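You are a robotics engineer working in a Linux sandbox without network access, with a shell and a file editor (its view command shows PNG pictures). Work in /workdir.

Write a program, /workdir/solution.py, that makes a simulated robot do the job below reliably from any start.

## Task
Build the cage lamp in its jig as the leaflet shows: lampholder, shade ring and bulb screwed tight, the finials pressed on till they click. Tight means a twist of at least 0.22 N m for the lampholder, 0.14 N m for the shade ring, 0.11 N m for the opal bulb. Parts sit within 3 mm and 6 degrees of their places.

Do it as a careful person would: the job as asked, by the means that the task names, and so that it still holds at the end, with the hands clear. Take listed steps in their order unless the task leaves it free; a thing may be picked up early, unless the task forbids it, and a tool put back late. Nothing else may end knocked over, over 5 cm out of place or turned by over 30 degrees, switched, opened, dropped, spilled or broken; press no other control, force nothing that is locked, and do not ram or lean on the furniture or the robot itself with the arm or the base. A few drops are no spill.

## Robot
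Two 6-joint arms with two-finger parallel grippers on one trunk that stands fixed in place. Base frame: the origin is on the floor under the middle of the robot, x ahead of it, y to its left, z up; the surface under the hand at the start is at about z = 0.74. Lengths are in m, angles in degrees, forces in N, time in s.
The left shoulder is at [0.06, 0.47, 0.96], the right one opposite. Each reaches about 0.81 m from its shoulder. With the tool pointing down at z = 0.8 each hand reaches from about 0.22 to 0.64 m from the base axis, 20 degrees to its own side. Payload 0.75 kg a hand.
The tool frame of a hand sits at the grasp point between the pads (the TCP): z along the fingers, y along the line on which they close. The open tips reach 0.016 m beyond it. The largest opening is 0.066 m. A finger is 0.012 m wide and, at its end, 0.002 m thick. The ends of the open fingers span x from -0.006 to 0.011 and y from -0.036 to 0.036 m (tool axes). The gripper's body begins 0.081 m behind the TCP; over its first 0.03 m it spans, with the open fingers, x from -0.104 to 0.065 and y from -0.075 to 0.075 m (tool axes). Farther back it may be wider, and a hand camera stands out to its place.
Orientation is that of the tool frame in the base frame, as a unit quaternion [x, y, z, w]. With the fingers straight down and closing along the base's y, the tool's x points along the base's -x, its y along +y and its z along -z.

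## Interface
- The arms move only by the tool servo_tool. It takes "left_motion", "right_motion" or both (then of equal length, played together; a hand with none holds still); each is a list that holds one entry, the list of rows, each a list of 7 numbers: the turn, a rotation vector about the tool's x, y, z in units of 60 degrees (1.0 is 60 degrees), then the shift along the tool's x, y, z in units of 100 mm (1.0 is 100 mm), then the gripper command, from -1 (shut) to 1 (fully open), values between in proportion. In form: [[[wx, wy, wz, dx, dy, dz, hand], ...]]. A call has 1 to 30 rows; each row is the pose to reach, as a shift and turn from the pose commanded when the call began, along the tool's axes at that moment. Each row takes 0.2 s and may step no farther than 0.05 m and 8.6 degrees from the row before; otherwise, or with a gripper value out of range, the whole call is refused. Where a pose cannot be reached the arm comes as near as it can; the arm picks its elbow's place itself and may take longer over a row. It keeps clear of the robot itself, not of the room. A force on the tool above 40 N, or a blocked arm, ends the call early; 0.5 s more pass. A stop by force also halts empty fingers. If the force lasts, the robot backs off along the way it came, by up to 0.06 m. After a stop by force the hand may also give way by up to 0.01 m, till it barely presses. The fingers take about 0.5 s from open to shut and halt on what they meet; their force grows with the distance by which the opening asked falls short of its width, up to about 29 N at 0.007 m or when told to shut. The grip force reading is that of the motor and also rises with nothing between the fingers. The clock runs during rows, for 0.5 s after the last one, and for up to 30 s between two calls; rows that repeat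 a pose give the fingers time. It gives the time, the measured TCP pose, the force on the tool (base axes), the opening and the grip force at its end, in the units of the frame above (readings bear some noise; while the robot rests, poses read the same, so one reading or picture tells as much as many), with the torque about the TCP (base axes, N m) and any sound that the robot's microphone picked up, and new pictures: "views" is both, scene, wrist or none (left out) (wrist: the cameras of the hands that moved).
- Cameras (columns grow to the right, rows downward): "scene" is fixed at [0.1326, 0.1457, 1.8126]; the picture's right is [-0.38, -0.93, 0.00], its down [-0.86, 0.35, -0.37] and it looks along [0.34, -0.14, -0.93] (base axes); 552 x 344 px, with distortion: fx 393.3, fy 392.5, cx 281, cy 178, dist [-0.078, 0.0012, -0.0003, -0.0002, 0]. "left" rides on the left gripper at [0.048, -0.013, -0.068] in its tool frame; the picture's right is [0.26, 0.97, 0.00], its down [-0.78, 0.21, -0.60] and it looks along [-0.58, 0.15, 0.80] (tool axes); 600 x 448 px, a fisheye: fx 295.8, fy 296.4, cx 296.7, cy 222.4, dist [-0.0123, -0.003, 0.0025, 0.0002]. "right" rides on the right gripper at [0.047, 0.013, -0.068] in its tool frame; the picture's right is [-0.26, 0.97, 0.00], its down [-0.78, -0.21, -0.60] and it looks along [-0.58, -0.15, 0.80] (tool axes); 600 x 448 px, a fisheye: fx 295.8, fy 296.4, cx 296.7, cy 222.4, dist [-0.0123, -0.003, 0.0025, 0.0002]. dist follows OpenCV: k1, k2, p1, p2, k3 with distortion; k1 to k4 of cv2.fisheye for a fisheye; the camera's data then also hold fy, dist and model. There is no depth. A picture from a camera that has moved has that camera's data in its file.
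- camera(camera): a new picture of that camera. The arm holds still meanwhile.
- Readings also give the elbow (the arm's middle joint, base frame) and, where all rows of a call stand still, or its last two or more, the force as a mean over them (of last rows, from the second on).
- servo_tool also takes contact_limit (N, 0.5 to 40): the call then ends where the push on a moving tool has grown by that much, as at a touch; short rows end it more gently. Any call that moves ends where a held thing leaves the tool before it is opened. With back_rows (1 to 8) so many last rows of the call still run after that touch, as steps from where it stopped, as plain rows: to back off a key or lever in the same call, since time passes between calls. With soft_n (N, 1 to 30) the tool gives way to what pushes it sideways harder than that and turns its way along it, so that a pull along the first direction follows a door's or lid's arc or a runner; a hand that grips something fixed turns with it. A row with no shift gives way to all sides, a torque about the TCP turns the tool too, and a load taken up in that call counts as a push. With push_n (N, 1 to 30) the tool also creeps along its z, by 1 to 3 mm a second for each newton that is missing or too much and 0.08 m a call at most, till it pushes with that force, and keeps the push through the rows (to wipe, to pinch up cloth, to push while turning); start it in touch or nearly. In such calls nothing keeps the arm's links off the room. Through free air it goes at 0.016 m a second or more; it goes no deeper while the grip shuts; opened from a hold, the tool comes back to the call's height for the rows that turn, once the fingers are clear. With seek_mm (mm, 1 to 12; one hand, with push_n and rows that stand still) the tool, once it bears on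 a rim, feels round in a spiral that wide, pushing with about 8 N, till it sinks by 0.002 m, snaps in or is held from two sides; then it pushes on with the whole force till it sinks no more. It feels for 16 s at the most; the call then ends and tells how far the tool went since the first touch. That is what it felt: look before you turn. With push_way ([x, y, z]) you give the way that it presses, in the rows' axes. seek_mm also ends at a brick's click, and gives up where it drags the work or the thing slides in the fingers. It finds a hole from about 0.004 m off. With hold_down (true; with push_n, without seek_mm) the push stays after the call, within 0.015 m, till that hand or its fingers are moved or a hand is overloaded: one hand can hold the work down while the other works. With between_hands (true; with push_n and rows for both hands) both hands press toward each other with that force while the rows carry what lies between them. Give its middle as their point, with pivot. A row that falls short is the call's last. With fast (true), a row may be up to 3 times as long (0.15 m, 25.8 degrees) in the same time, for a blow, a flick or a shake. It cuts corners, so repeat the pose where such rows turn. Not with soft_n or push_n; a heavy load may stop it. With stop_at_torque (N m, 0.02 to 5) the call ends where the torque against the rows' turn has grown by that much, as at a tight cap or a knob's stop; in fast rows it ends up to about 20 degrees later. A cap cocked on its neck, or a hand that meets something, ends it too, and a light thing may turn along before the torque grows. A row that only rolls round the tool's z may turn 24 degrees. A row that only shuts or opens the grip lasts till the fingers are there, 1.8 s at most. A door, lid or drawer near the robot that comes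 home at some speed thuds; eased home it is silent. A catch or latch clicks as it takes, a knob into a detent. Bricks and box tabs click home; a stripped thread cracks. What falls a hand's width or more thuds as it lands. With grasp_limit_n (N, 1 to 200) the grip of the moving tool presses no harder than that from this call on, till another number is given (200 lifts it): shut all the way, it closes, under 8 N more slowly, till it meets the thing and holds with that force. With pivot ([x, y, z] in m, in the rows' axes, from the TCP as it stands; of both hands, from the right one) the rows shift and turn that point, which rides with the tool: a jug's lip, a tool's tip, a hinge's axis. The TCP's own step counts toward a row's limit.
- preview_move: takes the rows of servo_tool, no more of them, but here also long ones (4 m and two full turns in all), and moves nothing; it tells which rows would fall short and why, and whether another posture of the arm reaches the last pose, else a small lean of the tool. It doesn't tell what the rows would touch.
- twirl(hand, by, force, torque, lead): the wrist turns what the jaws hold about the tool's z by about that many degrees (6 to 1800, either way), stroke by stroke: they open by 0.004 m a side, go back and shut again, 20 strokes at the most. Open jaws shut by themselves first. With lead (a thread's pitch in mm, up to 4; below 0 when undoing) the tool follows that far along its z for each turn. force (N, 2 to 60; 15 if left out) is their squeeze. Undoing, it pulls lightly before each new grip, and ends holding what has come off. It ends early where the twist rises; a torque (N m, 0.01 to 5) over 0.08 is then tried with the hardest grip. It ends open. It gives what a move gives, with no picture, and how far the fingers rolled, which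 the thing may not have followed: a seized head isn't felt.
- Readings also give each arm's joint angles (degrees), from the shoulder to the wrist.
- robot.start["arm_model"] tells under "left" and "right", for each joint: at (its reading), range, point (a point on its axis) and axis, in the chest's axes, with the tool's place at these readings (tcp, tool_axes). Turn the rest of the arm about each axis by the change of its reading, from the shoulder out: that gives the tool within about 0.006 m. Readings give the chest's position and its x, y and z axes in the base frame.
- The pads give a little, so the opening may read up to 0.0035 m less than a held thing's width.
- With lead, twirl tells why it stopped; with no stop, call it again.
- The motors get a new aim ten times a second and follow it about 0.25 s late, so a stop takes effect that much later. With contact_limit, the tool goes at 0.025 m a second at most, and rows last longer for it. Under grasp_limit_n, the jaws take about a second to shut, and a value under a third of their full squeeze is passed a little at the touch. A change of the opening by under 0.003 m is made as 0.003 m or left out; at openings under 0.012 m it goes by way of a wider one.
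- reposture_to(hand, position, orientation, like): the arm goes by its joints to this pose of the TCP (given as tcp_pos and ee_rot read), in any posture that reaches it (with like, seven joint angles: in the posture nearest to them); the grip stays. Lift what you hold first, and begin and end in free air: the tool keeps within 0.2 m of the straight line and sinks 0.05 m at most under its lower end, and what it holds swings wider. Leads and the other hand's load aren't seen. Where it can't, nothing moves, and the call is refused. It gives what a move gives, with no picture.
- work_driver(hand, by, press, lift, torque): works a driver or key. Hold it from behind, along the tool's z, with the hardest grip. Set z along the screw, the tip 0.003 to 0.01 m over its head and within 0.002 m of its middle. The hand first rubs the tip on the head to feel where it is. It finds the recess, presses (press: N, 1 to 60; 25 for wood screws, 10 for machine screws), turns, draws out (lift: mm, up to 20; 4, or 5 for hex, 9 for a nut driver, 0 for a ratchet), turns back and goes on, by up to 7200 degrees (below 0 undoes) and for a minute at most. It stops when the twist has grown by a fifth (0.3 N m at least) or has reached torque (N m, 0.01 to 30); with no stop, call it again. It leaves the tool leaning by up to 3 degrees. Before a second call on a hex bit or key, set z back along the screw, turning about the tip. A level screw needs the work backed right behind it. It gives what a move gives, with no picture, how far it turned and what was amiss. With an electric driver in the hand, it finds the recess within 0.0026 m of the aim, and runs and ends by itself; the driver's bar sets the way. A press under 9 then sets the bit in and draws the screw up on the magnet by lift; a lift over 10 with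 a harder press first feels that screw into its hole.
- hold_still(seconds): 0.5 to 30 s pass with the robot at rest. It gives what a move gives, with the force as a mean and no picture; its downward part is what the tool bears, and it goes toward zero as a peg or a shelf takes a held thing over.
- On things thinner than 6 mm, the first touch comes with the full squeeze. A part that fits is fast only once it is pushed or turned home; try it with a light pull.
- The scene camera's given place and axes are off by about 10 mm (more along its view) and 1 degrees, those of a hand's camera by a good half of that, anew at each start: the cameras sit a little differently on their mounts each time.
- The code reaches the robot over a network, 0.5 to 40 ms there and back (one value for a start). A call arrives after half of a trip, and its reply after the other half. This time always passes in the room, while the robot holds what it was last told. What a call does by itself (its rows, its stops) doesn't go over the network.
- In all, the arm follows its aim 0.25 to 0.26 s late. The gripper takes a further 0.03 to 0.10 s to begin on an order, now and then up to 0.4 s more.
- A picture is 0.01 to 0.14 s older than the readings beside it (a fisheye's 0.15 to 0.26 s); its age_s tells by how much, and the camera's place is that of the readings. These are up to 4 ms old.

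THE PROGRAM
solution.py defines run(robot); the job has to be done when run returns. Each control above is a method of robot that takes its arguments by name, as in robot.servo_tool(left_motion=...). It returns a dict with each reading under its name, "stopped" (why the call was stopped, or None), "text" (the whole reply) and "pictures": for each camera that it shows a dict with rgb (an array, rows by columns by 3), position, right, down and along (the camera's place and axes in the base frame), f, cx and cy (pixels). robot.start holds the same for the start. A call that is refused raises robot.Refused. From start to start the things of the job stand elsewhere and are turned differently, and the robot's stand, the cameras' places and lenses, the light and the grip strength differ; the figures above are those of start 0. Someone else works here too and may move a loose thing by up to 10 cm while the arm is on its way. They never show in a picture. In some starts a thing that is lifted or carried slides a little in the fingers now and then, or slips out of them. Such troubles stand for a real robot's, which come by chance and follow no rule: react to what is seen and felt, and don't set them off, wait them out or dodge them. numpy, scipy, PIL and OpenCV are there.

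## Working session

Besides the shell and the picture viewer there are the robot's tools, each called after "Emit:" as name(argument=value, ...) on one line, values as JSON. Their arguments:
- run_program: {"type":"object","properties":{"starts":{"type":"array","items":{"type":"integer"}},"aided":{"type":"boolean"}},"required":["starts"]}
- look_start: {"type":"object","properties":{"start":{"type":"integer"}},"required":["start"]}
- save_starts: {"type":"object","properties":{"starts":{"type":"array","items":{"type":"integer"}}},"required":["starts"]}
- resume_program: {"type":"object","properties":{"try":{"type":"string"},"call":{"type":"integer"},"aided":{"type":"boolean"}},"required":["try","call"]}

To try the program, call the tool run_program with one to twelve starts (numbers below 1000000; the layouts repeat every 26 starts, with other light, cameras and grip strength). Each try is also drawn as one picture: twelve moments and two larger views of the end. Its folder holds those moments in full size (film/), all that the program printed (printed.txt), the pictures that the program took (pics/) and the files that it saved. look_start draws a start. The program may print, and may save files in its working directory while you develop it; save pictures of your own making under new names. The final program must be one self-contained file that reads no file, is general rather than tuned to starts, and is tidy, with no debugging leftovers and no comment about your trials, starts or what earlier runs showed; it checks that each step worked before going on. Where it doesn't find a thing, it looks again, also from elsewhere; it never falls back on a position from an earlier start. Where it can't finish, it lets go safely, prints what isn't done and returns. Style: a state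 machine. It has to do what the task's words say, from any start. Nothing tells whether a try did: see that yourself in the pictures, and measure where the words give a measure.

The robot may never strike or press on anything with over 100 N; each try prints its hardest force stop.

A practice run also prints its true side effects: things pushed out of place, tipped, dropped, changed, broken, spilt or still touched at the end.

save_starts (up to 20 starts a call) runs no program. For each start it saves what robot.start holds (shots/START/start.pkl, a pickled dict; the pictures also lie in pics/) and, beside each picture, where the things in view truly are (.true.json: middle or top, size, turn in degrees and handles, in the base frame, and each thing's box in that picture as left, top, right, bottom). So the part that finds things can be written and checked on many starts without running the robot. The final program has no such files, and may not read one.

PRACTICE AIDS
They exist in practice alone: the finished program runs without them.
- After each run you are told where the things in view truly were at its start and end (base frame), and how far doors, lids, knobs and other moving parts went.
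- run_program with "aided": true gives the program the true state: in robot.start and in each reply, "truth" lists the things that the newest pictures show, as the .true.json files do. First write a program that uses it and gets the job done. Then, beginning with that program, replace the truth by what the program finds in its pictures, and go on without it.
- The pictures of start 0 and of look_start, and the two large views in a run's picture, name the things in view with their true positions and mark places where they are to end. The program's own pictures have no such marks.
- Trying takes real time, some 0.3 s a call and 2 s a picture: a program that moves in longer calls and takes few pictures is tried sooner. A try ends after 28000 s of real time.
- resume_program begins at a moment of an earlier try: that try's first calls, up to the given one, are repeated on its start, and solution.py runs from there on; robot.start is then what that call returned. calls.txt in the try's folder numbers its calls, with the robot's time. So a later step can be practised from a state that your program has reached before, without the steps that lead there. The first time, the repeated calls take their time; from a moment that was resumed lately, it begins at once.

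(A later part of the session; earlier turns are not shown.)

```bash
cd /workdir; cat src/e_arm.py src/f_plan.py src/g_parts.py; cat exp/m1.py; cat dev.py mk.sh
```

```text
# -------------------------------------------------------------------- arms

LOWEST, HIGHEST = rad([-150, -95, 30, -165, 12, -168]), rad([150, 66, 165, 165, 115, 168])
LEVERS = np.array([0.6, 0.6, 0.45, 0.15, 0.25, 0.12])
OPEN = 0.066


def jacobian(side, q):
    """How the TCP's shift and turn follow from the joints."""
    place, axes = chain(side, q + 1e-6 * np.vstack([np.zeros(6), np.eye(6)]))[2:]
    return np.hstack([place[1:] - place[0], rotvec(axes[1:] @ axes[0].T)]).T / 1e-6


def miss(target, t):
    """The twist that takes the pose t to the target."""
    return np.r_[target[:3, 3] - t[:3, 3], rotvec(target[:3, :3] @ t[:3, :3].T)]


class Arm:
    """Moves one arm. Each joint sticks until its aim leads it by the edge of a friction band,
    so aims are set ahead by that edge while it moves and in the band's middle at rest."""

    STIFFNESS = np.array([43.0, 220.0, 227.0, 60.0, 37.0, 10.0])

    def __init__(self, cell, side):
        self.cell, self.side = cell, side
        self.linkage = Linkage(side)
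        self.middle = rad([0, -1.05, -0.42, 0, 0, 0])
        self.band = rad([0.16, 0.72, 0.38, 0.22, 0.25, 0.2])
        self.opening, self.load, self.grip = OPEN, None, None
        self.q = self.aim = self.width = self.force = self.torque = None

    @property
    def tool(self):
        return self.linkage.tool(self.q)

    def spheres(self, q=None, opening=None, loaded=True):
        """The arm, its hand and its load as spheres, in one posture or many."""
        q, link = self.q if q is None else q, self.linkage
        hand = hand_balls(max(self.opening, self.width) if opening is None else opening)
        if self.load and loaded:
            hand = np.vstack([hand, placed(self.grip, self.load.shape.coarse)])
        elbow, wrist, tcp, axes = chain(self.side, q + link.errors[:6])
        shares = np.linspace(0, 1, 8)[:, None]
        centres = np.concatenate([shoulder(self.side) + shares[3:] * (elbow - shoulder(self.side))[..., None, :],
                                  elbow[..., None, :] + shares * (wrist - elbow)[..., None, :],
                                  tcp[..., None, :] + hand[:, :3] @ np.swapaxes(axes, -1, -2)], -2)
        radii = np.r_[np.full(13, 0.045), hand[:, 3]]
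        return np.concatenate([apply(link.foot(), centres), np.broadcast_to(radii[:, None], centres.shape[:-1] + (1,))], -1)

    def read(self, reply):
        self.q = backward(self.side, told_pose(reply, self.side))
        self.width = reply[self.side + "_width"]
        self.force, self.torque = (np.array(reply[self.side + key]) for key in ("_ft_force", "_torque"))
        if self.load:
            self.load.place = self.tool @ self.grip

    def take_aim(self):
        """Puts the commanded pose, which no reading tells, at a known place."""
        self.aim = np.clip(self.q, LOWEST, HIGHEST) + self.middle
        t = forward(self.side, self.aim)
        self.cell.call("reposture_to", hand=self.side, position=t[:3, 3].tolist(),
                       orientation=Rotation.from_matrix(t[:3, :3]).as_quat().tolist(),
                       like=np.insert(np.degrees(self.aim), 2, 0).tolist())

    def play(self, aims, **options):
        """Runs through joint aims, one a row. Returns why the robot stopped short, if it did."""
        steps = []
        for before, aim in zip([self.aim] + list(aims), aims):
            far, wide = apart(forward(self.side, before), forward(self.side, aim))
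            count = int(max(far / 0.047, wide / rad(8.2))) + 1
            steps += list(np.linspace(before, aim, count + 1)[1:])
        for part in np.array_split(np.array(steps), -(-len(steps) // 30)):
            origin = inverse(forward(self.side, self.aim))
            moves = [origin @ forward(self.side, aim) for aim in part]
            rows = [np.r_[rotvec(t[:3, :3]) / rad(60), t[:3, 3] / 0.1, 2 * self.opening / OPEN - 1].tolist() for t in moves]
            reply = self.cell.call("servo_tool", **{self.side + "_motion": [rows]}, **options)
            self.aim = part[-1]
            if reply["stopped"]:
                self.take_aim()
                return reply["stopped"]
        return None

    def lead(self, steps):
        return self.middle + self.band * np.clip(steps / rad(0.01), -1, 1)

    def follow(self, path, pace=0.035, **options):
        """Follows a path of joint angles from where the arm is, at up to pace metres a row."""
        path = np.vstack([self.q, path])
        length = np.r_[0, np.cumsum(norm(np.diff(path, axis=0) * [0.55, 0.55, 0.4, 0.25, 0.3, 0.25], axis=1))]
        count = int(1.2 * length[-1] / pace) + 1
        shares = np.linspace(0, 1, count + 1)
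        shares -= 0.5 * np.sin(2 * np.pi * shares) / (2 * np.pi)
        points = np.array([np.interp(shares * length[-1], length, column) for column in path.T]).T
        aims = list(points[1:] + self.lead(np.diff(points, axis=0)))
        return self.play(aims + aims[-1:] * 2 + [path[-1] + self.middle], **options)
# ---------------------------------------------------------------- planning

def strain(q):
    """How awkward postures are; infinite where they are out of range."""
    cost = (np.clip((rad(60) - q[..., 2]) / rad(30), 0, None) ** 2 + np.clip((rad(35) - q[..., 4]) / rad(20), 0, None) ** 2
            + (q[..., 3] / rad(110)) ** 2 + (q[..., 5] / rad(150)) ** 4)
    return np.where(((q > LOWEST) & (q < HIGHEST)).all(-1), cost, np.inf)


class Obstacles:
    """The table and a set of spheres, to keep other spheres away from."""

    SIGHT = 0.035

    def __init__(self, spheres):
        sizes = BEAD * 1.5 ** np.ceil(np.log(np.maximum(spheres[:, 3] / BEAD, 1)) / np.log(1.5) - 0.2)
        self.groups = [(cKDTree(spheres[sizes == size, :3], leafsize=32, balanced_tree=False),
                        spheres[sizes == size, 3].max()) for size in np.unique(sizes)]

    def gaps(self, spheres):
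        centres, radii = spheres[..., :3], spheres[..., 3]
        gaps = np.minimum(centres[..., 2] - TABLE - radii, self.SIGHT)
        for tree, size in self.groups:
            reach = radii + size + self.SIGHT
            near = ((centres > tree.mins - reach[..., None]) & (centres < tree.maxes + reach[..., None])).all(-1)
            for batch in (near & (radii < 0.01), near & (radii >= 0.01)):
                if batch.any():
                    found = tree.query(centres[batch], eps=0.05, distance_upper_bound=reach[batch].max())[0]
                    gaps[batch] = np.minimum(gaps[batch], found - size - radii[batch])
        return gaps

    def crowding(self, spheres):
        """A cost for each set of a hand's spheres: infinite if any of them has too little room."""
        radii = spheres[..., 3]
        room = self.gaps(spheres) - 0.0005 - 0.3 * np.minimum(radii, 0.025)
        cost = 2 * (np.clip(1 - room / 0.02, 0, 1) ** 2 * (radii > 0.005)).max(-1)
        return np.where(room.min(-1) > 0, cost, np.inf)


def travel(a, b):
    return norm((a - b) * LEVERS, axis=-1)


def route(arm, goal, obstacles, margin=0.022):
    """A short path of postures to the goal that keeps a margin, less so next to its ends."""
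    ends = np.array([arm.q, goal])
    spare = obstacles.gaps(arm.spheres(ends)) - 0.002

    def clear(a, b):
        path = np.linspace(a, b, int(travel(a, b) / 0.012) + 3)[1:-1]
        for part in (path[2::5], np.delete(path, np.s_[2::5], 0)):
            need = np.minimum((spare + 0.12 * travel(part[:, None], ends)[..., None]).min(1), margin)
            if (obstacles.gaps(arm.spheres(part)) < need).any():
                return False
        return True

    if clear(*ends):
        return ends[1:]
    chance = np.random.default_rng(1)
    tools = [arm.linkage.tool(q) for q in ends]
    for count in (60, 250):
        stops = [shifted(t, height * UP - back * t[:3, 2]) for t in tools
                 for height, back in ((0.04, 0), (0.09, 0), (0.16, 0), (0.24, 0), (0, 0.06), (0.06, 0.06), (0.12, 0.12))]
        for share in chance.uniform(-0.1, 1.1, count):
            t = shifted(between(*tools, share), chance.normal([-0.04, 0, 0.1], 0.09))
            stops.append(turned(t, chance.normal(0, 0.3, 3), t[:3, 3]))
        nodes = np.vstack([arm.linkage.joints(np.array(stops)),
                           ends.mean(0) + chance.normal([0, -0.4, 0, 0, 0, 0], 0.4, (count // 2, 6))])
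        nodes = nodes[np.isfinite(strain(nodes))]
        nodes = np.vstack([ends, nodes[obstacles.gaps(arm.spheres(nodes)).min(-1) > margin]])
        lengths, passed = travel(nodes[:, None], nodes) + 0.03, set()
        for _ in range(3 * count):
            total, before = dijkstra(lengths, indices=1, return_predecessors=True)
            if not np.isfinite(total[0]):
                break
            path = [0]
            while path[-1] != 1:
                path.append(before[path[-1]])
            for i, j in zip(path, path[1:]):
                if (i, j) not in passed and not clear(nodes[i], nodes[j]):
                    lengths[i, j] = lengths[j, i] = 0
                    break
                passed.add((i, j))
            else:
                return nodes[path[1:]]
    return None


class Grips:
    """The ways to hold a kind of thing, as tool poses in its frame: a row for each style,
    and in it a copy for each turn that leaves the thing looking the same."""

    PAD = 0.003

    def __init__(self, shape, turns, pinches):
        own = cKDTree(shape.beads)
        styles = []
        for point, axis, width, depth, cost in pinches:
            across = unit(np.array(axis, float))
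            down = unit(across * across[2] - UP)
            for angle in rad(np.arange(-180, 180, 12)):
                along = turn(across * angle) @ down
                axes = np.c_[np.cross(across, along), across, along]
                t = pose(np.array(point) / 1000 - axes @ [self.PAD, 0, depth / 1000], axes)
                hand = placed(t, hand_balls(self.opening(width / 1000)))
                if (own.query(hand[:, :3])[0] > BEAD + 1.15 * hand[:, 3]).all():
                    styles.append((t, width / 1000, cost))
        poses, self.widths, self.costs = (np.array(column) for column in zip(*styles))
        self.turns = np.array([pose(axes=rot(2, 2 * np.pi * k / turns)) for k in range(turns)])
        self.poses = self.turns @ poses[:, None]

    @staticmethod
    def opening(width):
        return min(width + 0.018, OPEN)
# ------------------------------------------------------------------- parts

def round_pinches(width, *levels, yaws=(0,)):
    """Pinches across a round thing; a level is a height, a depth in the fingers and a cost."""
    return [((0, 0, height), polar(1, rad(yaw)), width, depth, cost) for height, depth, cost in levels for yaw in yaws]


def rib_pinches():
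    pinches = []
    for piece, share, cost in ((2, 0.3, 0.3), (2, 0.7, 0.2), (3, 0.5, 0.5), (1, 0.55, 0.6)):
        start, end = RIB_PATH[piece:piece + 2]
        for axis, width in ((np.array([0, 1, 0]), 4), (np.cross(end - start, (0, 1, 0)), 5)):
            pinches += [(start + share * (end - start), sign * axis, width, 5, cost) for sign in (1, -1)]
    return pinches


# For each kind of part: how many turns about its axis leave it looking the same, and where it is pinched.
HOLDS = {
    "cord grip": (6, round_pinches(14, (70, 3, 0), (55, 3, 0.3), yaws=(30,))),
    "collar": (24, round_pinches(54, (9, 10, 0), (11, 11, 0.3))),
    "hub": (6, round_pinches(29, (34, 10, 0), (36, 11, 0.5), yaws=(0, 15, 30, 45))),
    "lampholder": (24, round_pinches(38, (38, 4, 0), (28, 6, 0.2))),
    "sleeve": (24, round_pinches(44, (32, 4, 0))),
    "shade ring": (24, round_pinches(54, (7, 12, 0), (9, 12, 0.5))),
    "bulb": (24, round_pinches(54, (75, 2, 0)) + round_pinches(26, (13, 8, 1))),
    "rib": (1, rib_pinches()),
    "hoop": (6, [(polar(76.3, rad(at), 2.5), polar(sign, rad(at)), 9, 8, abs(at - 30) / 40)
                 for at in (20, 30, 40) for sign in (1, -1)]),
    "finial": (24, round_pinches(15, (7, 12, 0), (9, 12.5, 0.5))),
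}


@cache
def shape_of(name):
    return SHAPES[name]()


@cache
def grips_of(name):
    return Grips(shape_of(name), *HOLDS[name])


class Thing:
    def __init__(self, name, place=None):
        self.name, self.place = name, place
        self.seated = False

    @property
    def shape(self):
        return shape_of(self.name)

    @property
    def grips(self):
        return grips_of(self.name)

    def spheres(self, place=None):
        beads = apply(self.place if place is None else place, self.shape.beads)
        return np.c_[beads, np.full(len(beads), self.shape.bead)]
import time,pickle
class Cell:
    def __init__(s,robot):
        s.robot=robot; s.arms={k:Arm(s,k) for k in SIDES}; s.log=[]
        for a in s.arms.values(): a.read(robot.start)
    def call(s,name,**k):
        t=time.time(); r=getattr(s.robot,name)(**k); s.dt=time.time()-t; s.reply=r
        for a in s.arms.values(): a.read(r)
        s.log.append(dict(name=name,dt=s.dt,t=r['time_s'],n=len(list(k.values())[0][0]),stopped=r['stopped']))
        return r
def run(robot):
    np.set_printoptions(linewidth=200,suppress=True,precision=2)
    c=Cell(robot); rng=np.random.default_rng(0); D=[]
    try:
        for a in c.arms.values():
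            q=a.q.copy(); a.take_aim(); print(a.side,c.reply['text'][:200].replace('\n','|'),'moved',np.degrees(a.q-q),'lag',np.degrees(a.aim-a.q),c.dt)
        for side in ('left','right'):
            a=c.arms[side]; s=SIDES[side]; o=c.arms['left' if side=='right' else 'right']
            o.follow([backward(o.side,pose([0.28,0.45*s,1.1],tool_axes(0)))])
            n=0
            while n<14:
                p=np.array([rng.uniform(.33,.42) if side=='left' else rng.uniform(.33,.5),-s*rng.uniform(-0.05,0.05 if side=='left' else .25),rng.uniform(0.88,1.02)])
                if side=='left': p[2]+=0.1
                y=heading(p-shoulder(side))+rad(rng.uniform(-40,40)); t=pose(p,tool_axes(y,rad(rng.uniform(0,40)))); q=backward(side,t)
                if not((q>LOWEST)&(q<HIGHEST)).all(): continue
                n+=1
                q0=a.q.copy(); a.follow([q]); D.append((side,'go',q0,q,a.middle+a.band*np.sign(q-q0),a.q.copy(),a.force,a.torque))
                for k in range(8):
                    q0=a.q.copy()
                    d=rad(rng.choice([-1,1],6)*rng.uniform(0.15,0.5,6)); qq=q0+d
                    lead=a.middle+a.band*np.sign(d); hold=(1,2,3,2)[k%4]
                    a.play([qq+lead]*hold+[qq+a.middle]); D.append((side,hold,q0,qq,lead,a.q.copy(),a.force,a.torque))
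                q0=a.q.copy(); a.play([a.aim]*10); D.append((side,'rest',q0,a.aim-a.middle,a.middle,a.q.copy(),a.force,a.torque))
    finally:
        pickle.dump((D,c.log),open('log.pkl','wb'))
import glob,pickle,time,sys,os
for f in sorted(glob.glob('/workdir/src/[a-y]_*.py')): exec(compile(open(f).read(),f,'exec'))
np.set_printoptions(linewidth=220,suppress=True,precision=2)
def old_views(run,links,tags=None):
    L=[o for o in pickle.load(open(run+'/log.pkl','rb')) if o['pictures'] and 'time_s' in o and (tags is None or o['tag'] in tags)]
    for s,l in links.items():
        if l.mount is None:
            m=[inverse(told_pose(o,s))@told_camera(o['pictures'][s]) for o in L if o['side']==s]
            l.mount=pose(np.mean([a[:3,3] for a in m],0),Rotation.from_matrix([a[:3,:3] for a in m]).mean().as_matrix())
    V=[]
    for o in L:
        v=View(links[o['side']],o['pictures'][o['side']],o[o['side']+'_width']); v.o=o; V.append(v)
    return V
def show_err(l):
    e=l.errors; print(l.side,'off',np.degrees(e[:6]),'tilt',np.degrees(e[6:8]),'shift',e[8:11]*1e3,'cam',np.degrees(e[11:14]),e[14:]*1e3)
def plane(v,o,u,w,half,size=500,gamma=0.7,tick=0.01,hw=None):
    """picture of plane through o; u right, w up"""
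    hw=hw or half; n=int(size*hw/half)
    a=(np.arange(n)+0.5)/n*2*hw-hw; b=(np.arange(size)+0.5)/size*2*half-half
    P=np.array(o)+a[None,:,None]*np.array(u)-b[:,None,None]*np.array(w)
    px=v.project(P).astype(np.float32); im=cv2.remap(v.rgb,px,None,cv2.INTER_CUBIC)
    im=np.ascontiguousarray((255*(np.clip(im,0,255)/255)**gamma).astype(np.uint8)[...,::-1]); ov=im.copy()
    for k in range(-int(max(half,hw)/tick),int(max(half,hw)/tick)+1):
        x=int((k*tick+hw)/(2*hw)*n); y=int((half-k*tick)/(2*half)*size); c=(0,0,255) if k==0 else (255,100,0)
        cv2.line(ov,(x,0),(x,size),c); cv2.line(ov,(0,y),(n,y),c)
        if k%(1 if half/tick<7 else 2)==0:
            cv2.putText(im,'%g'%round(k*tick*1e3),(x+2,12),0,0.4,(0,120,0)); cv2.putText(im,'%g'%round(k*tick*1e3),(2,y-2),0,0.4,(0,120,0))
    return cv2.addWeighted(im,0.7,ov,0.3,0)
def grid(ims,cols,out='/workdir/v/a.png'):
    h=max(i.shape[0] for i in ims); w=max(i.shape[1] for i in ims)
    ims=[np.pad(i,((0,h-i.shape[0]),(0,w-i.shape[1]),(0,0))) for i in ims]
    while len(ims)%cols: ims.append(ims[0]*0)
    cv2.imwrite(out,np.vstack([np.hstack(ims[i:i+cols]) for i in range(0,len(ims),cols)]))
def boxc(lo,hi): return np.array([[x,y,z] for x in (lo[0],hi[0]) for y in (lo[1],hi[1]) for z in (lo[2],hi[2])])
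def cal0():
    links,nud=pickle.load(open('/workdir/cal0.pkl','rb')); V=old_views('/workdir/runs/003_start0',links,['look'])
    for v,n in zip(V,nud): v.nudge=n; v.locate()
    return links,V
def top(v,c,half,**k): return plane(v,c,[0,-1,0],[1,0,0],half,**k)
def side(v,c,half,**k):
    d=unit((np.array(c)-v.eye)*[1,1,0]); return plane(v,c,np.cross(d,UP),UP,half,**k)
class T0:
    def __init__(s,shape,place): s.shape,s.place=shape,place
NONE=np.zeros((0,4))
def overlay(v,things,half=None,size=600,centre=None,gamma=0.7,spheres=NONE,draw=True,robot=False):
    c=v.project(apply(things[0].place,things[0].shape.middle) if centre is None else np.array(centre))
    if half is None: half=1.15*things[0].shape.radius*v.focal[0]/norm(v.eye-apply(things[0].place,things[0].shape.middle))+6
    k=size/2/half; M=np.array([[-k,0,size/2+k*c[0]],[0,-k,size/2+k*c[1]]])
    im=cv2.warpAffine(v.rgb,M,(size,size),flags=cv2.INTER_CUBIC)
    im=np.ascontiguousarray((255*(np.clip(im,0,255)/255)**gamma).astype(np.uint8)[...,::-1])
    if draw:
      for t in things:
        tr=Trace(v,t,t.place,spheres(t) if callable(spheres) else spheres,4,600); a=tr.agreement(np.zeros(len(tr.points)),1.2).max(1,initial=0)/np.where(tr.outline,1,.5)
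        for p,o,g in zip(tr.pixels@M[:,:2].T+M[:,2],tr.outline,a):
            cv2.circle(im,(int(p[0]*8),int(p[1]*8)),10,((0,255,0) if g>0.4 else (0,0,255)) if o else (255,200,0),-1,cv2.LINE_AA,3)
    if robot:
        for s in v.robot:
            d=norm(s[:3]-v.eye)
            if d<s[3]*1.2 or (s[:3]-v.eye)@v.camera[:3,2]<0.2*d: continue
            p=M@np.r_[v.project(s[:3]),1]; cv2.circle(im,(int(p[0]),int(p[1])),int(k*v.focal[0]*np.arcsin(s[3]/d)),(255,0,255),1,cv2.LINE_AA)
    return im
#!/bin/bash
# mk.sh files... -> solution.py
cd /workdir; python - "$@" <<'P'
import sys
open('solution.py','w').write('\n\n'.join(open(f).read().rstrip('\n')+'\n' for f in sys.argv[1:]))
P
```

View /workdir/start0/pics/000_scene.png

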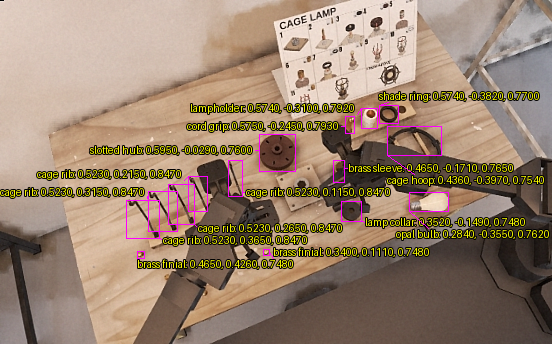

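```bash
cd /workdir; ls v | head -50; ls runs/004_start0 runs/006_start5; python - <<'P'
import json
d=json.load(open('shots/0/pics/000_scene.true.json'))
for t in (d if isinstance(d,list) else d.get('things',d)): print(t)
P
python -c "import mujoco; print(mujoco.__version__)"; nproc; free -m
```

```text
a.png
b.png
left.png
right.png
scene.png
runs/004_start0:
ba.pkl
calls.txt
film
film.png
log.pkl
pics
printed.txt
solution.py

runs/006_start5:
calls.txt
film
film.png
log.pkl
pics
printed.txt
solution.py
{'name': 'cord grip', 'centre': [0.575, -0.245, 0.793], 'size': [0.022, 0.025, 0.098], 'yaw': -90.0, 'tilt': 0, 'foot_top_z': [0.744, 0.842], 'box': [345, 116, 354, 133]}
{'name': 'lamp collar', 'centre': [0.352, -0.149, 0.748], 'size': [0.054, 0.054, 0.016], 'yaw': -90.0, 'tilt': 0, 'foot_top_z': [0.74, 0.756], 'box': [341, 201, 361, 221]}
{'name': 'slotted hub', 'centre': [0.595, -0.029, 0.76], 'size': [0.104, 0.106, 0.04], 'yaw': -97.0, 'tilt': 0, 'foot_top_z': [0.74, 0.78], 'box': [259, 134, 295, 171]}
{'name': 'brass sleeve', 'centre': [0.465, -0.171, 0.765], 'size': [0.044, 0.044, 0.05], 'yaw': 20.0, 'tilt': 0, 'foot_top_z': [0.74, 0.79], 'box': [333, 160, 344, 182]}
{'name': 'cage rib', 'centre': [0.523, 0.365, 0.847], 'size': [0.069, 0.012, 0.206], 'yaw': 0.0, 'tilt': 3, 'foot_top_z': [0.742, 0.952], 'box': [126, 200, 159, 238]}
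{'name': 'cage rib', 'centre': [0.523, 0.315, 0.847], 'size': [0.069, 0.012, 0.206], 'yaw': 0.0, 'tilt': 3, 'foot_top_z': [0.742, 0.952], 'box': [148, 191, 177, 231]}
{'name': 'cage rib', 'centre': [0.523, 0.265, 0.847], 'size': [0.069, 0.012, 0.206], 'yaw': 0.0, 'tilt': 3, 'foot_top_z': [0.742, 0.952], 'box': [168, 184, 194, 224]}
{'name': 'cage rib', 'centre': [0.523, 0.215, 0.847], 'size': [0.069, 0.012, 0.206], 'yaw': 0.0, 'tilt': 3, 'foot_top_z': [0.742, 0.952], 'box': [188, 176, 207, 211]}
{'name': 'cage rib', 'centre': [0.523, 0.165, 0.847], 'size': [0.069, 0.012, 0.206], 'yaw': 0.0, 'tilt': 3, 'foot_top_z': [0.742, 0.952]}
{'name': 'cage rib', 'centre': [0.523, 0.115, 0.847], 'size': [0.069, 0.012, 0.206], 'yaw': 0.0, 'tilt': 3, 'foot_top_z': [0.742, 0.952], 'box': [228, 160, 242, 196]}
{'name': 'cage hoop', 'centre': [0.436, -0.397, 0.754], 'size': [0.174, 0.164, 0.005], 'yaw': -88.0, 'tilt': 0, 'foot_top_z': [0.752, 0.757], 'box': [387, 126, 441, 155]}
{'name': 'lampholder', 'centre': [0.574, -0.31, 0.792], 'size': [0.038, 0.038, 0.056], 'yaw': -89.0, 'tilt': 0, 'foot_top_z': [0.764, 0.82], 'box': [361, 108, 377, 128]}
{'name': 'shade ring', 'centre': [0.574, -0.382, 0.77], 'size': [0.054, 0.054, 0.012], 'yaw': -95.0, 'tilt': 0, 'foot_top_z': [0.764, 0.776], 'box': [379, 105, 398, 123]}
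{'name': 'opal bulb', 'centre': [0.284, -0.355, 0.762], 'size': [0.053, 0.054, 0.104], 'yaw': 76.0, 'tilt': 80, 'foot_top_z': [0.727, 0.797], 'box': [409, 192, 448, 211]}
{'name': 'brass finial', 'centre': [0.34, 0.111, 0.748], 'size': [0.015, 0.015, 0.016], 'yaw': 136.0, 'tilt': 0, 'foot_top_z': [0.74, 0.756], 'box': [263, 249, 269, 255]}
{'name': 'brass finial', 'centre': [0.465, 0.426, 0.748], 'size': [0.015, 0.015, 0.016], 'yaw': 118.0, 'tilt': 0, 'foot_top_z': [0.74, 0.756], 'box': [137, 251, 144, 258]}
3.10.0
2
               total        used        free      shared  buff/cache   available
Mem:            3984         320        3576          13         306        3664
Swap:              0           0           0
```

```bash
cd /workdir; ls runs/004_start0/pics | head -8; head -12 runs/004_start0/calls.txt | cut -c1-200; cat > t.py <<'P'
from dev import *
for run in ('006_start0','006_start5'):
    D,log=pickle.load(open('runs/'+run+'/log.pkl','rb'))
    R=[];blocks=[]
    for side,kind,q0,qq,lead,q,f,t in D:
        if kind=='go': blocks.append([])
        if kind!='rest' and kind!=1: blocks[-1].append((np.sign(qq-q0),np.degrees(q-qq),np.degrees(q-q0),kind))
    for a,b in ((0,0),(0.3,0),(0.5,0),(0,0.5),(0.25,0.25),(0.3,0.5),(0.2,0.7)):
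        E=[]
        for B in blocks:
            mid=np.zeros(6); edge=np.zeros((2,6))
            for s,e,mv,kind in B:
                i=(s>0).astype(int); p=mid+edge[i,range(6)]; r=e-p
                if kind!='go': E.append(r)
                mid+=a*r; edge[i,range(6)]+=b*r
        print(run,a,b,np.sqrt(np.mean(np.array(E)**2,0)))
    for B in blocks[15:17]:
        for s,e,mv,kind in B: print(kind,s,e,mv)
P
python t.py
```

```text
000_left.json
000_left.png
000_right.json
000_right.png
000_scene.json
000_scene.png
002_right.json
002_right.png
1 2.4 s servo_tool
2 5.3 s servo_tool
3 7.0 s servo_tool
4 9.2 s servo_tool
5 10.9 s servo_tool
6 12.4 s servo_tool
7 14.4 s servo_tool
8 16.7 s servo_tool
9 18.4 s servo_tool
10 20.6 s servo_tool
11 22.9 s servo_tool
12 25.1 s servo_tool
006_start0 0 0 [0.09 0.52 0.52 0.18 0.21 0.2 ]
006_start0 0.3 0 [0.09 0.32 0.32 0.18 0.21 0.22]
006_start0 0.5 0 [0.1  0.3  0.29 0.19 0.22 0.24]
006_start0 0 0.5 [0.1  0.3  0.34 0.17 0.21 0.22]
006_start0 0.25 0.25 [0.09 0.27 0.3  0.17 0.21 0.22]
006_start0 0.3 0.5 [0.1  0.26 0.3  0.19 0.23 0.25]
006_start0 0.2 0.7 [0.11 0.27 0.31 0.19 0.23 0.26]
go [ 1.  1. -1. -1.  1.  1.] [-0.09  0.63  0.37 -0.01  0.27 -0.06] [ 1.34  3.95 -2.96 -2.81  4.65  4.9 ]
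2 [ 1. -1. -1.  1.  1.  1.] [-0.1  -0.01  0.21  0.08  0.04 -0.08] [ 0.28 -0.38  0.05  0.4   0.31  0.19]
3 [ 1.  1. -1. -1.  1. -1.] [-0.13  0.76  0.23 -0.08  0.25 -0.27] [ 0.13  1.14 -0.02 -0.48  0.64 -0.57]
2 [ 1.  1. -1. -1. -1.  1.] [-0.13  0.54  0.35  0.03 -0.31  0.07] [ 0.21  0.71  0.07 -0.32 -0.81  0.49]
2 [ 1. -1. -1. -1. -1.  1.] [-0.1   0.24  0.11 -0.07 -0.06  0.24] [ 0.08  0.08 -0.12 -0.27 -0.49  0.44]
3 [ 1. -1. -1. -1.  1.  1.] [ 0.    0.31  0.06 -0.19  0.04  0.38] [ 0.27 -0.13 -0.43 -0.59  0.28  0.71]
2 [-1.  1. -1.  1.  1.  1.] [ 0.05  0.56  0.35  0.06  0.1  -0.11] [-0.29  0.94  0.07  0.28  0.5   0.04]
go [-1. -1. -1.  1. -1. -1.] [ 0.12 -0.06  0.26 -0.38 -0.19  0.04] [ -5.76  -6.6   -0.25  14.43 -17.55 -27.94]
2 [-1. -1. -1. -1.  1.  1.] [-0.03  0.22  0.1  -0.09  0.17 -0.06] [-0.21  0.02 -0.25 -0.51  0.62  0.39]
3 [-1.  1. -1. -1.  1.  1.] [-0.17  0.87  0.15 -0.02  0.35 -0.25] [-0.6   1.07 -0.03 -0.33  0.61 -0.1 ]
2 [ 1.  1.  1. -1.  1.  1.] [-0.1   0.48  0.72  0.11 -0.04 -0.09] [ 0.16  0.87  1.07 -0.14  0.28  0.19]
2 [ 1. -1. -1. -1. -1.  1.] [-0.08 -0.    0.32 -0.11 -0.1  -0.04] [ 0.15 -0.17 -0.05 -0.46 -0.38  0.36]
3 [-1.  1.  1. -1.  1. -1.] [ 0.02  0.76  0.49 -0.12  0.38 -0.21] [-0.31  0.99  0.7  -0.4   0.76 -0.36]
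2 [ 1. -1.  1.  1. -1. -1.] [-0.09  0.11  0.42 -0.04 -0.02  0.06] [ 0.26 -0.06  0.76  0.11 -0.24 -0.24]
006_start5 0 0 [0.11 0.51 0.58 0.18 0.23 0.21]
006_start5 0.3 0 [0.1  0.31 0.37 0.18 0.23 0.22]
006_start5 0.5 0 [0.1  0.3  0.35 0.19 0.25 0.24]
006_start5 0 0.5 [0.1  0.3  0.38 0.17 0.23 0.22]
006_start5 0.25 0.25 [0.1  0.27 0.34 0.17 0.24 0.22]
006_start5 0.3 0.5 [0.1  0.26 0.35 0.19 0.26 0.23]
006_start5 0.2 0.7 [0.11 0.27 0.36 0.19 0.27 0.24]
go [ 1.  1. -1. -1.  1.  1.] [-0.    0.36  0.56 -0.04 -0.02  0.03] [ 2.25  3.28 -2.35 -3.8   3.87  6.94]
2 [ 1. -1. -1.  1.  1.  1.] [-0.02  0.08  0.24  0.12  0.03 -0.24] [ 0.36 -0.28  0.08  0.45  0.3   0.03]
3 [ 1.  1. -1. -1.  1. -1.] [ 0.03  0.63  0.12 -0.24  0.16  0.08] [ 0.28  1.01 -0.12 -0.64  0.56 -0.23]
2 [ 1.  1. -1. -1. -1.  1.] [-0.01  0.51  0.26  0.19 -0.13 -0.01] [ 0.33  0.68 -0.02 -0.15 -0.62  0.42]
2 [ 1. -1. -1. -1. -1.  1.] [ 0.1   0.1   0.22 -0.15  0.11  0.26] [ 0.28 -0.06 -0.   -0.35 -0.32  0.46]
3 [ 1. -1. -1. -1.  1.  1.] [0.02 0.2  0.32 0.04 0.05 0.04] [ 0.29 -0.25 -0.17 -0.37  0.3   0.36]
2 [-1.  1. -1.  1.  1.  1.] [ 0.04  0.82  0.11 -0.06  0.12 -0.02] [-0.3   1.2  -0.16  0.16  0.51  0.13]
go [-1. -1. -1.  1. -1. -1.] [-0.25  0.02  0.27  0.15 -0.12 -0.39] [ -6.56  -5.89  -0.76  14.32 -17.13 -28.11]
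2 [-1. -1. -1. -1.  1.  1.] [-0.13  0.12  0.36 -0.    0.03 -0.23] [-0.31 -0.08  0.01 -0.42  0.48  0.22]
3 [-1.  1. -1. -1.  1.  1.] [-0.15  0.53  0.14 -0.02  0.3   0.  ] [-0.58  0.73 -0.04 -0.33  0.56  0.16]
2 [ 1.  1.  1. -1.  1.  1.] [-0.23  0.53  0.49  0.33  0.42 -0.5 ] [ 0.04  0.91  0.84  0.07  0.74 -0.23]
2 [ 1. -1. -1. -1. -1.  1.] [-0.15  0.17  0.21 -0.05  0.33 -0.16] [ 0.09  0.   -0.16 -0.39  0.05  0.24]
3 [-1.  1.  1. -1.  1. -1.] [-0.12  0.53  0.59 -0.16  0.38 -0.11] [-0.45  0.76  0.8  -0.45  0.77 -0.26]
2 [ 1. -1.  1.  1. -1. -1.] [-0.14 -0.04  0.61  0.39  0.1  -0.62] [ 0.2  -0.2   0.95  0.55 -0.12 -0.93]
```

```bash
cd /workdir; cat exp/base.py | head -90; cat exp/e1.py | head -40; python - <<'P'
import pickle
L=pickle.load(open('runs/004_start0/log.pkl','rb'))
o=L[5]; print({k:(v if k!='pictures' else {a:list(b) for a,b in v.items()}) for k,v in o.items()})
P
cat runs/004_start0/pics/002_right.json; tail -30 runs/006_start5/printed.txt | cut -c1-300
```

```text
import numpy as np, pickle, time
from scipy.spatial.transform import Rotation as Rot
R0=np.diag([-1.,1,-1])
def ori(yaw,lean=0,roll=0):
    return Rot.from_euler('ZY',[yaw,-lean],degrees=True).as_matrix()@R0@Rot.from_euler('z',roll,degrees=True).as_matrix()
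LOG=[]
class Arm:
    def __init__(s,robot,side):
        s.r=robot; s.side=side; s.last=robot.start; s.sync(); s.g=1.0
    def meas(s):
        return Rot.from_quat(s.last[s.side+'_ee_rot']).as_matrix(),np.array(s.last[s.side+'_tcp_pos'])
    def sync(s): s.R,s.p=s.meas()
    def rows(s,R,p,g,step=0.04,ang=8):
        w=Rot.from_matrix(s.R.T@R).as_rotvec(degrees=True); d=s.R.T@(p-s.p)
        n=int(max(1,np.ceil(np.linalg.norm(d)/step),np.ceil(np.linalg.norm(w)/ang)))
        return [list(w*k/n/60)+list(d*k/n/0.1)+[g] for k in range(1,n+1)]
    def move(s,R,p,g=None,hold=1,step=0.04,tag='',**kw):
        g=s.g if g is None else g; p=np.array(p,float)
        R=s.R if R is None else R
        rows=s.rows(R,p,g,step); rows+= [rows[-1]]*hold
        if len(rows)>30:
            w=Rot.from_matrix(s.R.T@R).as_rotvec()
            s.move(s.R@Rot.from_rotvec(w/2).as_matrix(),(s.p+p)/2,g,0,step)
            return s.move(R,p,g,hold,step,tag,**kw)
        o=s.r.servo_tool(**{s.side+'_motion':[[[float(x) for x in r] for r in rows]]},**kw)
        s.last=o; s.R,s.p,s.g=R,p,g
        if o['stopped']: print('STOPPED',o['stopped']); s.sync()
        LOG.append(dict(o,side=s.side,cmdR=R,cmdp=p,tag=tag))
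        Rm,pm=s.meas()
        if 0: print(tag,s.side,'t',o['time_s'],'cmd',p.round(3),'err mm',((pm-p)*1e3).round(1),'deg',Rot.from_matrix(Rm@R.T).as_rotvec(degrees=True).round(1),'q',o[s.side+'_joint angles'],'F',o[s.side+'_ft_force'])
        return o
    def snap(s,tag=''):
        o=s.r.camera(camera=s.side); LOG.append(dict(o,side=s.side,tag=tag,snap=True)); return o
def dump(): pickle.dump(LOG,open('log.pkl','wb'))
def rz(a): c,s=np.cos(a),np.sin(a); return np.array([[c,-s,0],[s,c,0],[0,0,1.]])
def ry(a): c,s=np.cos(a),np.sin(a); return np.array([[c,0,s],[0,1,0],[-s,0,c]])
SG={'right':1,'left':-1}
def fk(side,q):
    s=SG[side]; p=np.array([0.06,-0.47*s,0.96]); R=rz(s*q[0])@ry(q[1]); p=p+R@[0.06,0,0.3]; R=R@ry(q[2]); p=p+R@[0,0,0.3]
    R=R@rz(s*q[3])@ry(q[4])@rz(s*q[5]); return R,p+R@[0,0,0.2]
def ik(side,R,p):
    s=SG[side]; w=np.array(p)-0.2*R[:,2]-[0.06,-0.47*s,0.96]; a=np.hypot(0.06,0.3); d=np.linalg.norm(w); off=np.arctan2(0.06,0.3)
    c=(d*d-a*a-0.09)/(2*a*0.3)
    if abs(c)>1: return None
    e=np.arccos(c); h=np.arctan2(w[1],w[0]); t=np.arctan2(np.hypot(w[0],w[1]),w[2])-np.arctan2(0.3*np.sin(e),a+0.3*c)
    q2=t-off; q4=e+off; M=(rz(h)@ry(q2+q4)).T@R
    return np.array([s*h,q2,q4,s*np.arctan2(M[1,2],M[0,2]),np.arccos(M[2,2]),s*np.arctan2(M[2,1],-M[2,0])])
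def run(robot):
    print([a for a in dir(robot) if not a.startswith('_')])
    r=Arm(robot,'right'); l=Arm(robot,'left')
    try:
        o=l.move(ori(-30),[0.30,0.35,1.08],views='wrist'); print(o['text']); print(o.keys())
        o=r.snap(); print(o['text']); print(o.keys())
        o=robot.preview_move(right_motion=[[[0,0,0,-4.,0,0,1]]]); print(o)
        r.move(ori(0,30),[0.50,-0.30,1.0])
        for y in (-0.22,-0.34,-0.44):
            for z,x in ((0.94,0.67),(0.87,0.655)):
                r.move(ori(8,30),[x,y,z],hold=3,views='wrist',tag='leaf')
            r.move(ori(8,30),[0.66,y,0.95])
        r.move(ori(0,0),[0.45,-0.3,0.95])
        for p,yaw,lean in [((0.53,-0.25,0.87),0,20),((0.53,-0.35,0.85),0,20),((0.52,-0.44,0.83),0,10),((0.43,-0.40,0.85),0,-20),((0.28,-0.35,0.83),20,-10),((0.33,-0.15,0.82),40,-10),((0.43,-0.19,0.84),40,0),((0.45,-0.08,0.82),45,0),((0.47,-0.06,0.83),45,-10),((0.55,-0.07,0.84),45,25),((0.47,0.02,0.86),70,40),((0.36,0.05,0.83),60,10)]:
            r.move(ori(yaw,lean),p,hold=3,views='wrist',tag='look')
        r.move(ori(30),[0.35,-0.3,1.0])
        for p,yaw,lean in [((0.42,0.45,0.98),-30,10),((0.50,0.47,0.90),-90,40),((0.42,0.33,0.88),0,30),((0.40,0.2,0.84),-20,10),((0.33,0.12,0.79),-40,0)]:
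            l.move(ori(yaw,lean),p,hold=3,views='wrist',tag='look')
    finally: dump()
{'stopped': None, 'text': "time_s: 12.4\nleft_tcp_pos: [0.2803, 0.4493, 1.0782]\nleft_ee_rot: [0.086, 0.996, -0.006, 0.0]\nleft_ft_force: [3.7, -1.1, 1.2]\nleft_mean force: [4.27, -0.82, 1.15]\nleft_torque: [0.05, -0.12, 0.03]\nleft_width: 0.0659\nleft_gripper_force: 0.1\nleft_joint angles: [4.8, -26.0, 0.0, 111.8, 0.7, 94.3, -5.0]\nleft_elbow: [-0.0181, 0.4762, 1.256]\nright_tcp_pos: [0.4104, -0.2501, 0.937]\nright_ee_rot: [0.842, -0.539, -0.001, 0.003]\nright_ft_force: [-7.9, -5.6, -1.9]\nright_mean force: [-7.54, -4.43, -1.87]\nright_torque: [0.21, -0.19, -0.01]\nright_width: 0.0659\nright_gripper_force: 0.0\nright_joint angles: [32.2, 14.3, 0.0, 95.0, -0.1, 71.0, -82.7]\nright_elbow: [0.1721, -0.4001, 1.236]\nright joints allow a turn about the tool's z of: [250.0, -90.0]\nchest position: [-0.0, -0.0002, 0.9599]\nchest axes: [[1.0, 0.0, 0.0], [0.0, 1.0, 0.0], [0.0, 0.0, 1.0]]", 'time_s': 12.4, 'left_tcp_pos': [0.2803, 0.4493, 1.0782], 'left_ee_rot': [0.086, 0.996, -0.006, 0.0], 'left_ft_force': [3.7, -1.1, 1.2], 'left_mean force': [4.27, -0.82, 1.15], 'left_torque': [0.05, -0.12, 0.03], 'left_width': 0.0659, 'left_gripper_force': 0.1, 'left_joint angles': [4.8, -26.0, 0.0, 111.8, 0.7, 94.3, -5.0], 'left_elbow': [-0.0181, 0.4762, 1.256], 'right_tcp_pos': [0.4104, -0.2501, 0.937], 'right_ee_rot': [0.842, -0.539, -0.001, 0.003], 'right_ft_force': [-7.9, -5.6, -1.9], 'right_mean force': [-7.54, -4.43, -1.87], 'right_torque': [0.21, -0.19, -0.01], 'right_width': 0.0659, 'right_gripper_force': 0.0, 'right_joint angles': [32.2, 14.3, 0.0, 95.0, -0.1, 71.0, -82.7], 'right_elbow': [0.1721, -0.4001, 1.236], "right joints allow a turn about the tool's z of": [250.0, -90.0], 'chest position':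 [-0.0, -0.0002, 0.9599], 'chest axes': [[1.0, 0.0, 0.0], [0.0, 1.0, 0.0], [0.0, 0.0, 1.0]], 'truth': [{'name': 'cord grip', 'centre': [0.575, -0.245, 0.793], 'size': [0.022, 0.025, 0.098], 'yaw': -90.0, 'tilt': 0, 'foot_top_z': [0.744, 0.842]}, {'name': 'lamp collar', 'centre': [0.352, -0.149, 0.748], 'size': [0.054, 0.054, 0.016], 'yaw': -90.0, 'tilt': 0, 'foot_top_z': [0.74, 0.756]}, {'name': 'slotted hub', 'centre': [0.595, -0.029, 0.76], 'size': [0.104, 0.106, 0.04], 'yaw': -97.0, 'tilt': 0, 'foot_top_z': [0.74, 0.78]}, {'name': 'brass sleeve', 'centre': [0.465, -0.171, 0.765], 'size': [0.044, 0.044, 0.05], 'yaw': 20.0, 'tilt': 0, 'foot_top_z': [0.74, 0.79]}, {'name': 'cage rib', 'centre': [0.523, 0.365, 0.847], 'size': [0.069, 0.012, 0.206], 'yaw': 0.0, 'tilt': 3, 'foot_top_z': [0.742, 0.952]}, {'name': 'cage rib', 'centre': [0.523, 0.315, 0.847], 'size': [0.069, 0.012, 0.206], 'yaw': 0.0, 'tilt': 3, 'foot_top_z': [0.742, 0.952]}, {'name': 'cage rib', 'centre': [0.523, 0.265, 0.847], 'size': [0.069, 0.012, 0.206], 'yaw': 0.0, 'tilt': 3, 'foot_top_z': [0.742, 0.952]}, {'name': 'cage rib', 'centre': [0.523, 0.215, 0.847], 'size': [0.069, 0.012, 0.206], 'yaw': 0.0, 'tilt': 3, 'foot_top_z': [0.742, 0.952]}, {'name': 'cage rib', 'centre': [0.523, 0.165, 0.847], 'size': [0.069, 0.012, 0.206], 'yaw': 0.0, 'tilt': 3, 'foot_top_z': [0.742, 0.952]}, {'name': 'cage rib', 'centre': [0.523, 0.115, 0.847], 'size': [0.069, 0.012, 0.206], 'yaw': 0.0, 'tilt': 3, 'foot_top_z': [0.742, 0.952]}, {'name': 'cage hoop', 'centre': [0.436, -0.397, 0.754], 'size': [0.174, 0.164, 0.005], 'yaw': -88.0, 'tilt': 0, 'foot_top_z': [0.752, 0.757]}, {'name': 'lampholder', 'centre': [0.574, -0.31, 0.792], 'size': [0.038, 0.038, 0.056], 'yaw': -89.0, 'tilt': 0, 'foot_top_z': [0.764, 0.82]}, {'name':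 'shade ring', 'centre': [0.574, -0.382, 0.77], 'size': [0.054, 0.054, 0.012], 'yaw': -95.0, 'tilt': 0, 'foot_top_z': [0.764, 0.776]}, {'name': 'opal bulb', 'centre': [0.284, -0.355, 0.762], 'size': [0.053, 0.054, 0.104], 'yaw': 76.0, 'tilt': 80, 'foot_top_z': [0.727, 0.797]}, {'name': 'brass finial', 'centre': [0.34, 0.111, 0.748], 'size': [0.015, 0.015, 0.016], 'yaw': 136.0, 'tilt': 0, 'foot_top_z': [0.74, 0.756]}, {'name': 'brass finial', 'centre': [0.465, 0.426, 0.748], 'size': [0.015, 0.015, 0.016], 'yaw': 118.0, 'tilt': 0, 'foot_top_z': [0.74, 0.756]}], 'pictures': {'right': ['position', 'right', 'down', 'along', 'f', 'cx', 'cy', 'fy', 'dist', 'model', 'age_s', 'rgb']}, 'side': 'right', 'cmdR': array([[ 0.4205857 , -0.90724538, -0.00367173],
       [-0.90721721, -0.42052989, -0.0105616 ],
       [ 0.00803789,  0.00777311, -0.99993748]]), 'cmdp': array([ 0.41345264, -0.25055181,  0.93608185]), 'tag': 'cal'}
{"position": [0.3966, -0.4262, 0.9813], "right": [-0.756, 0.6543, 0.0152], "down": [0.5673, 0.6435, 0.5139], "along": [0.3265, 0.3971, -0.8577], "f": 295.8, "cx": 296.7, "cy": 222.4, "fy": 296.4, "dist": [-0.0123, -0.003, 0.0025, 0.0002], "model": "fisheye", "age_s": 0.173}left time_s: 0.8|left_tcp_pos: [0.4612, 0.3396, 1.0197]|left_ee_rot: [0.001, 1.0, 0.003, -0.008]|left_ft_force: [-0.1, 0.6, 0.7]|left_torque: [0.01, -0.16, 0.01]|left_width: 0.066|left_gripper_force: 0.0|l moved [0.01 0.03 0.02 0.04 0.06 0.01] lag [-0.01 -0.53 -0.02 -0.04 -0.06 -0.01] 1.056425333023
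right time_s: 1.5|left_tcp_pos: [0.4612, 0.3396, 1.0196]|left_ee_rot: [0.001, 1.0, 0.003, -0.008]|left_ft_force: [-1.9, 0.5, 0.9]|left_torque: [-0.04, -0.2, 0.01]|left_width: 0.066|left_gripper_force: 0.0|l moved [ 0.   -0.    0.03  0.   -0.02  0.  ] lag [ 0.   -0.5  -0.03 -0.    0.02 -0.  ] 0.91725
```

```bash
cd /workdir; ls runs/006_start5/film; python -c "
import cv2,glob
f=sorted(glob.glob('runs/006_start5/film/*'))
print([cv2.imread(x).shape for x in f[-3:]])
cv2.imwrite('v/a.png',cv2.imread(f[-1]))"
```

```text
00_0s.png
01_26s.png
02_50s.png
03_74s.png
04_96s.png
05_121s.png
06_145s.png
07_180s.png
08_227s.png
09_288s.png
10_358s.png
11_439s.png
[(400, 640, 3), (400, 640, 3), (400, 640, 3)]
```

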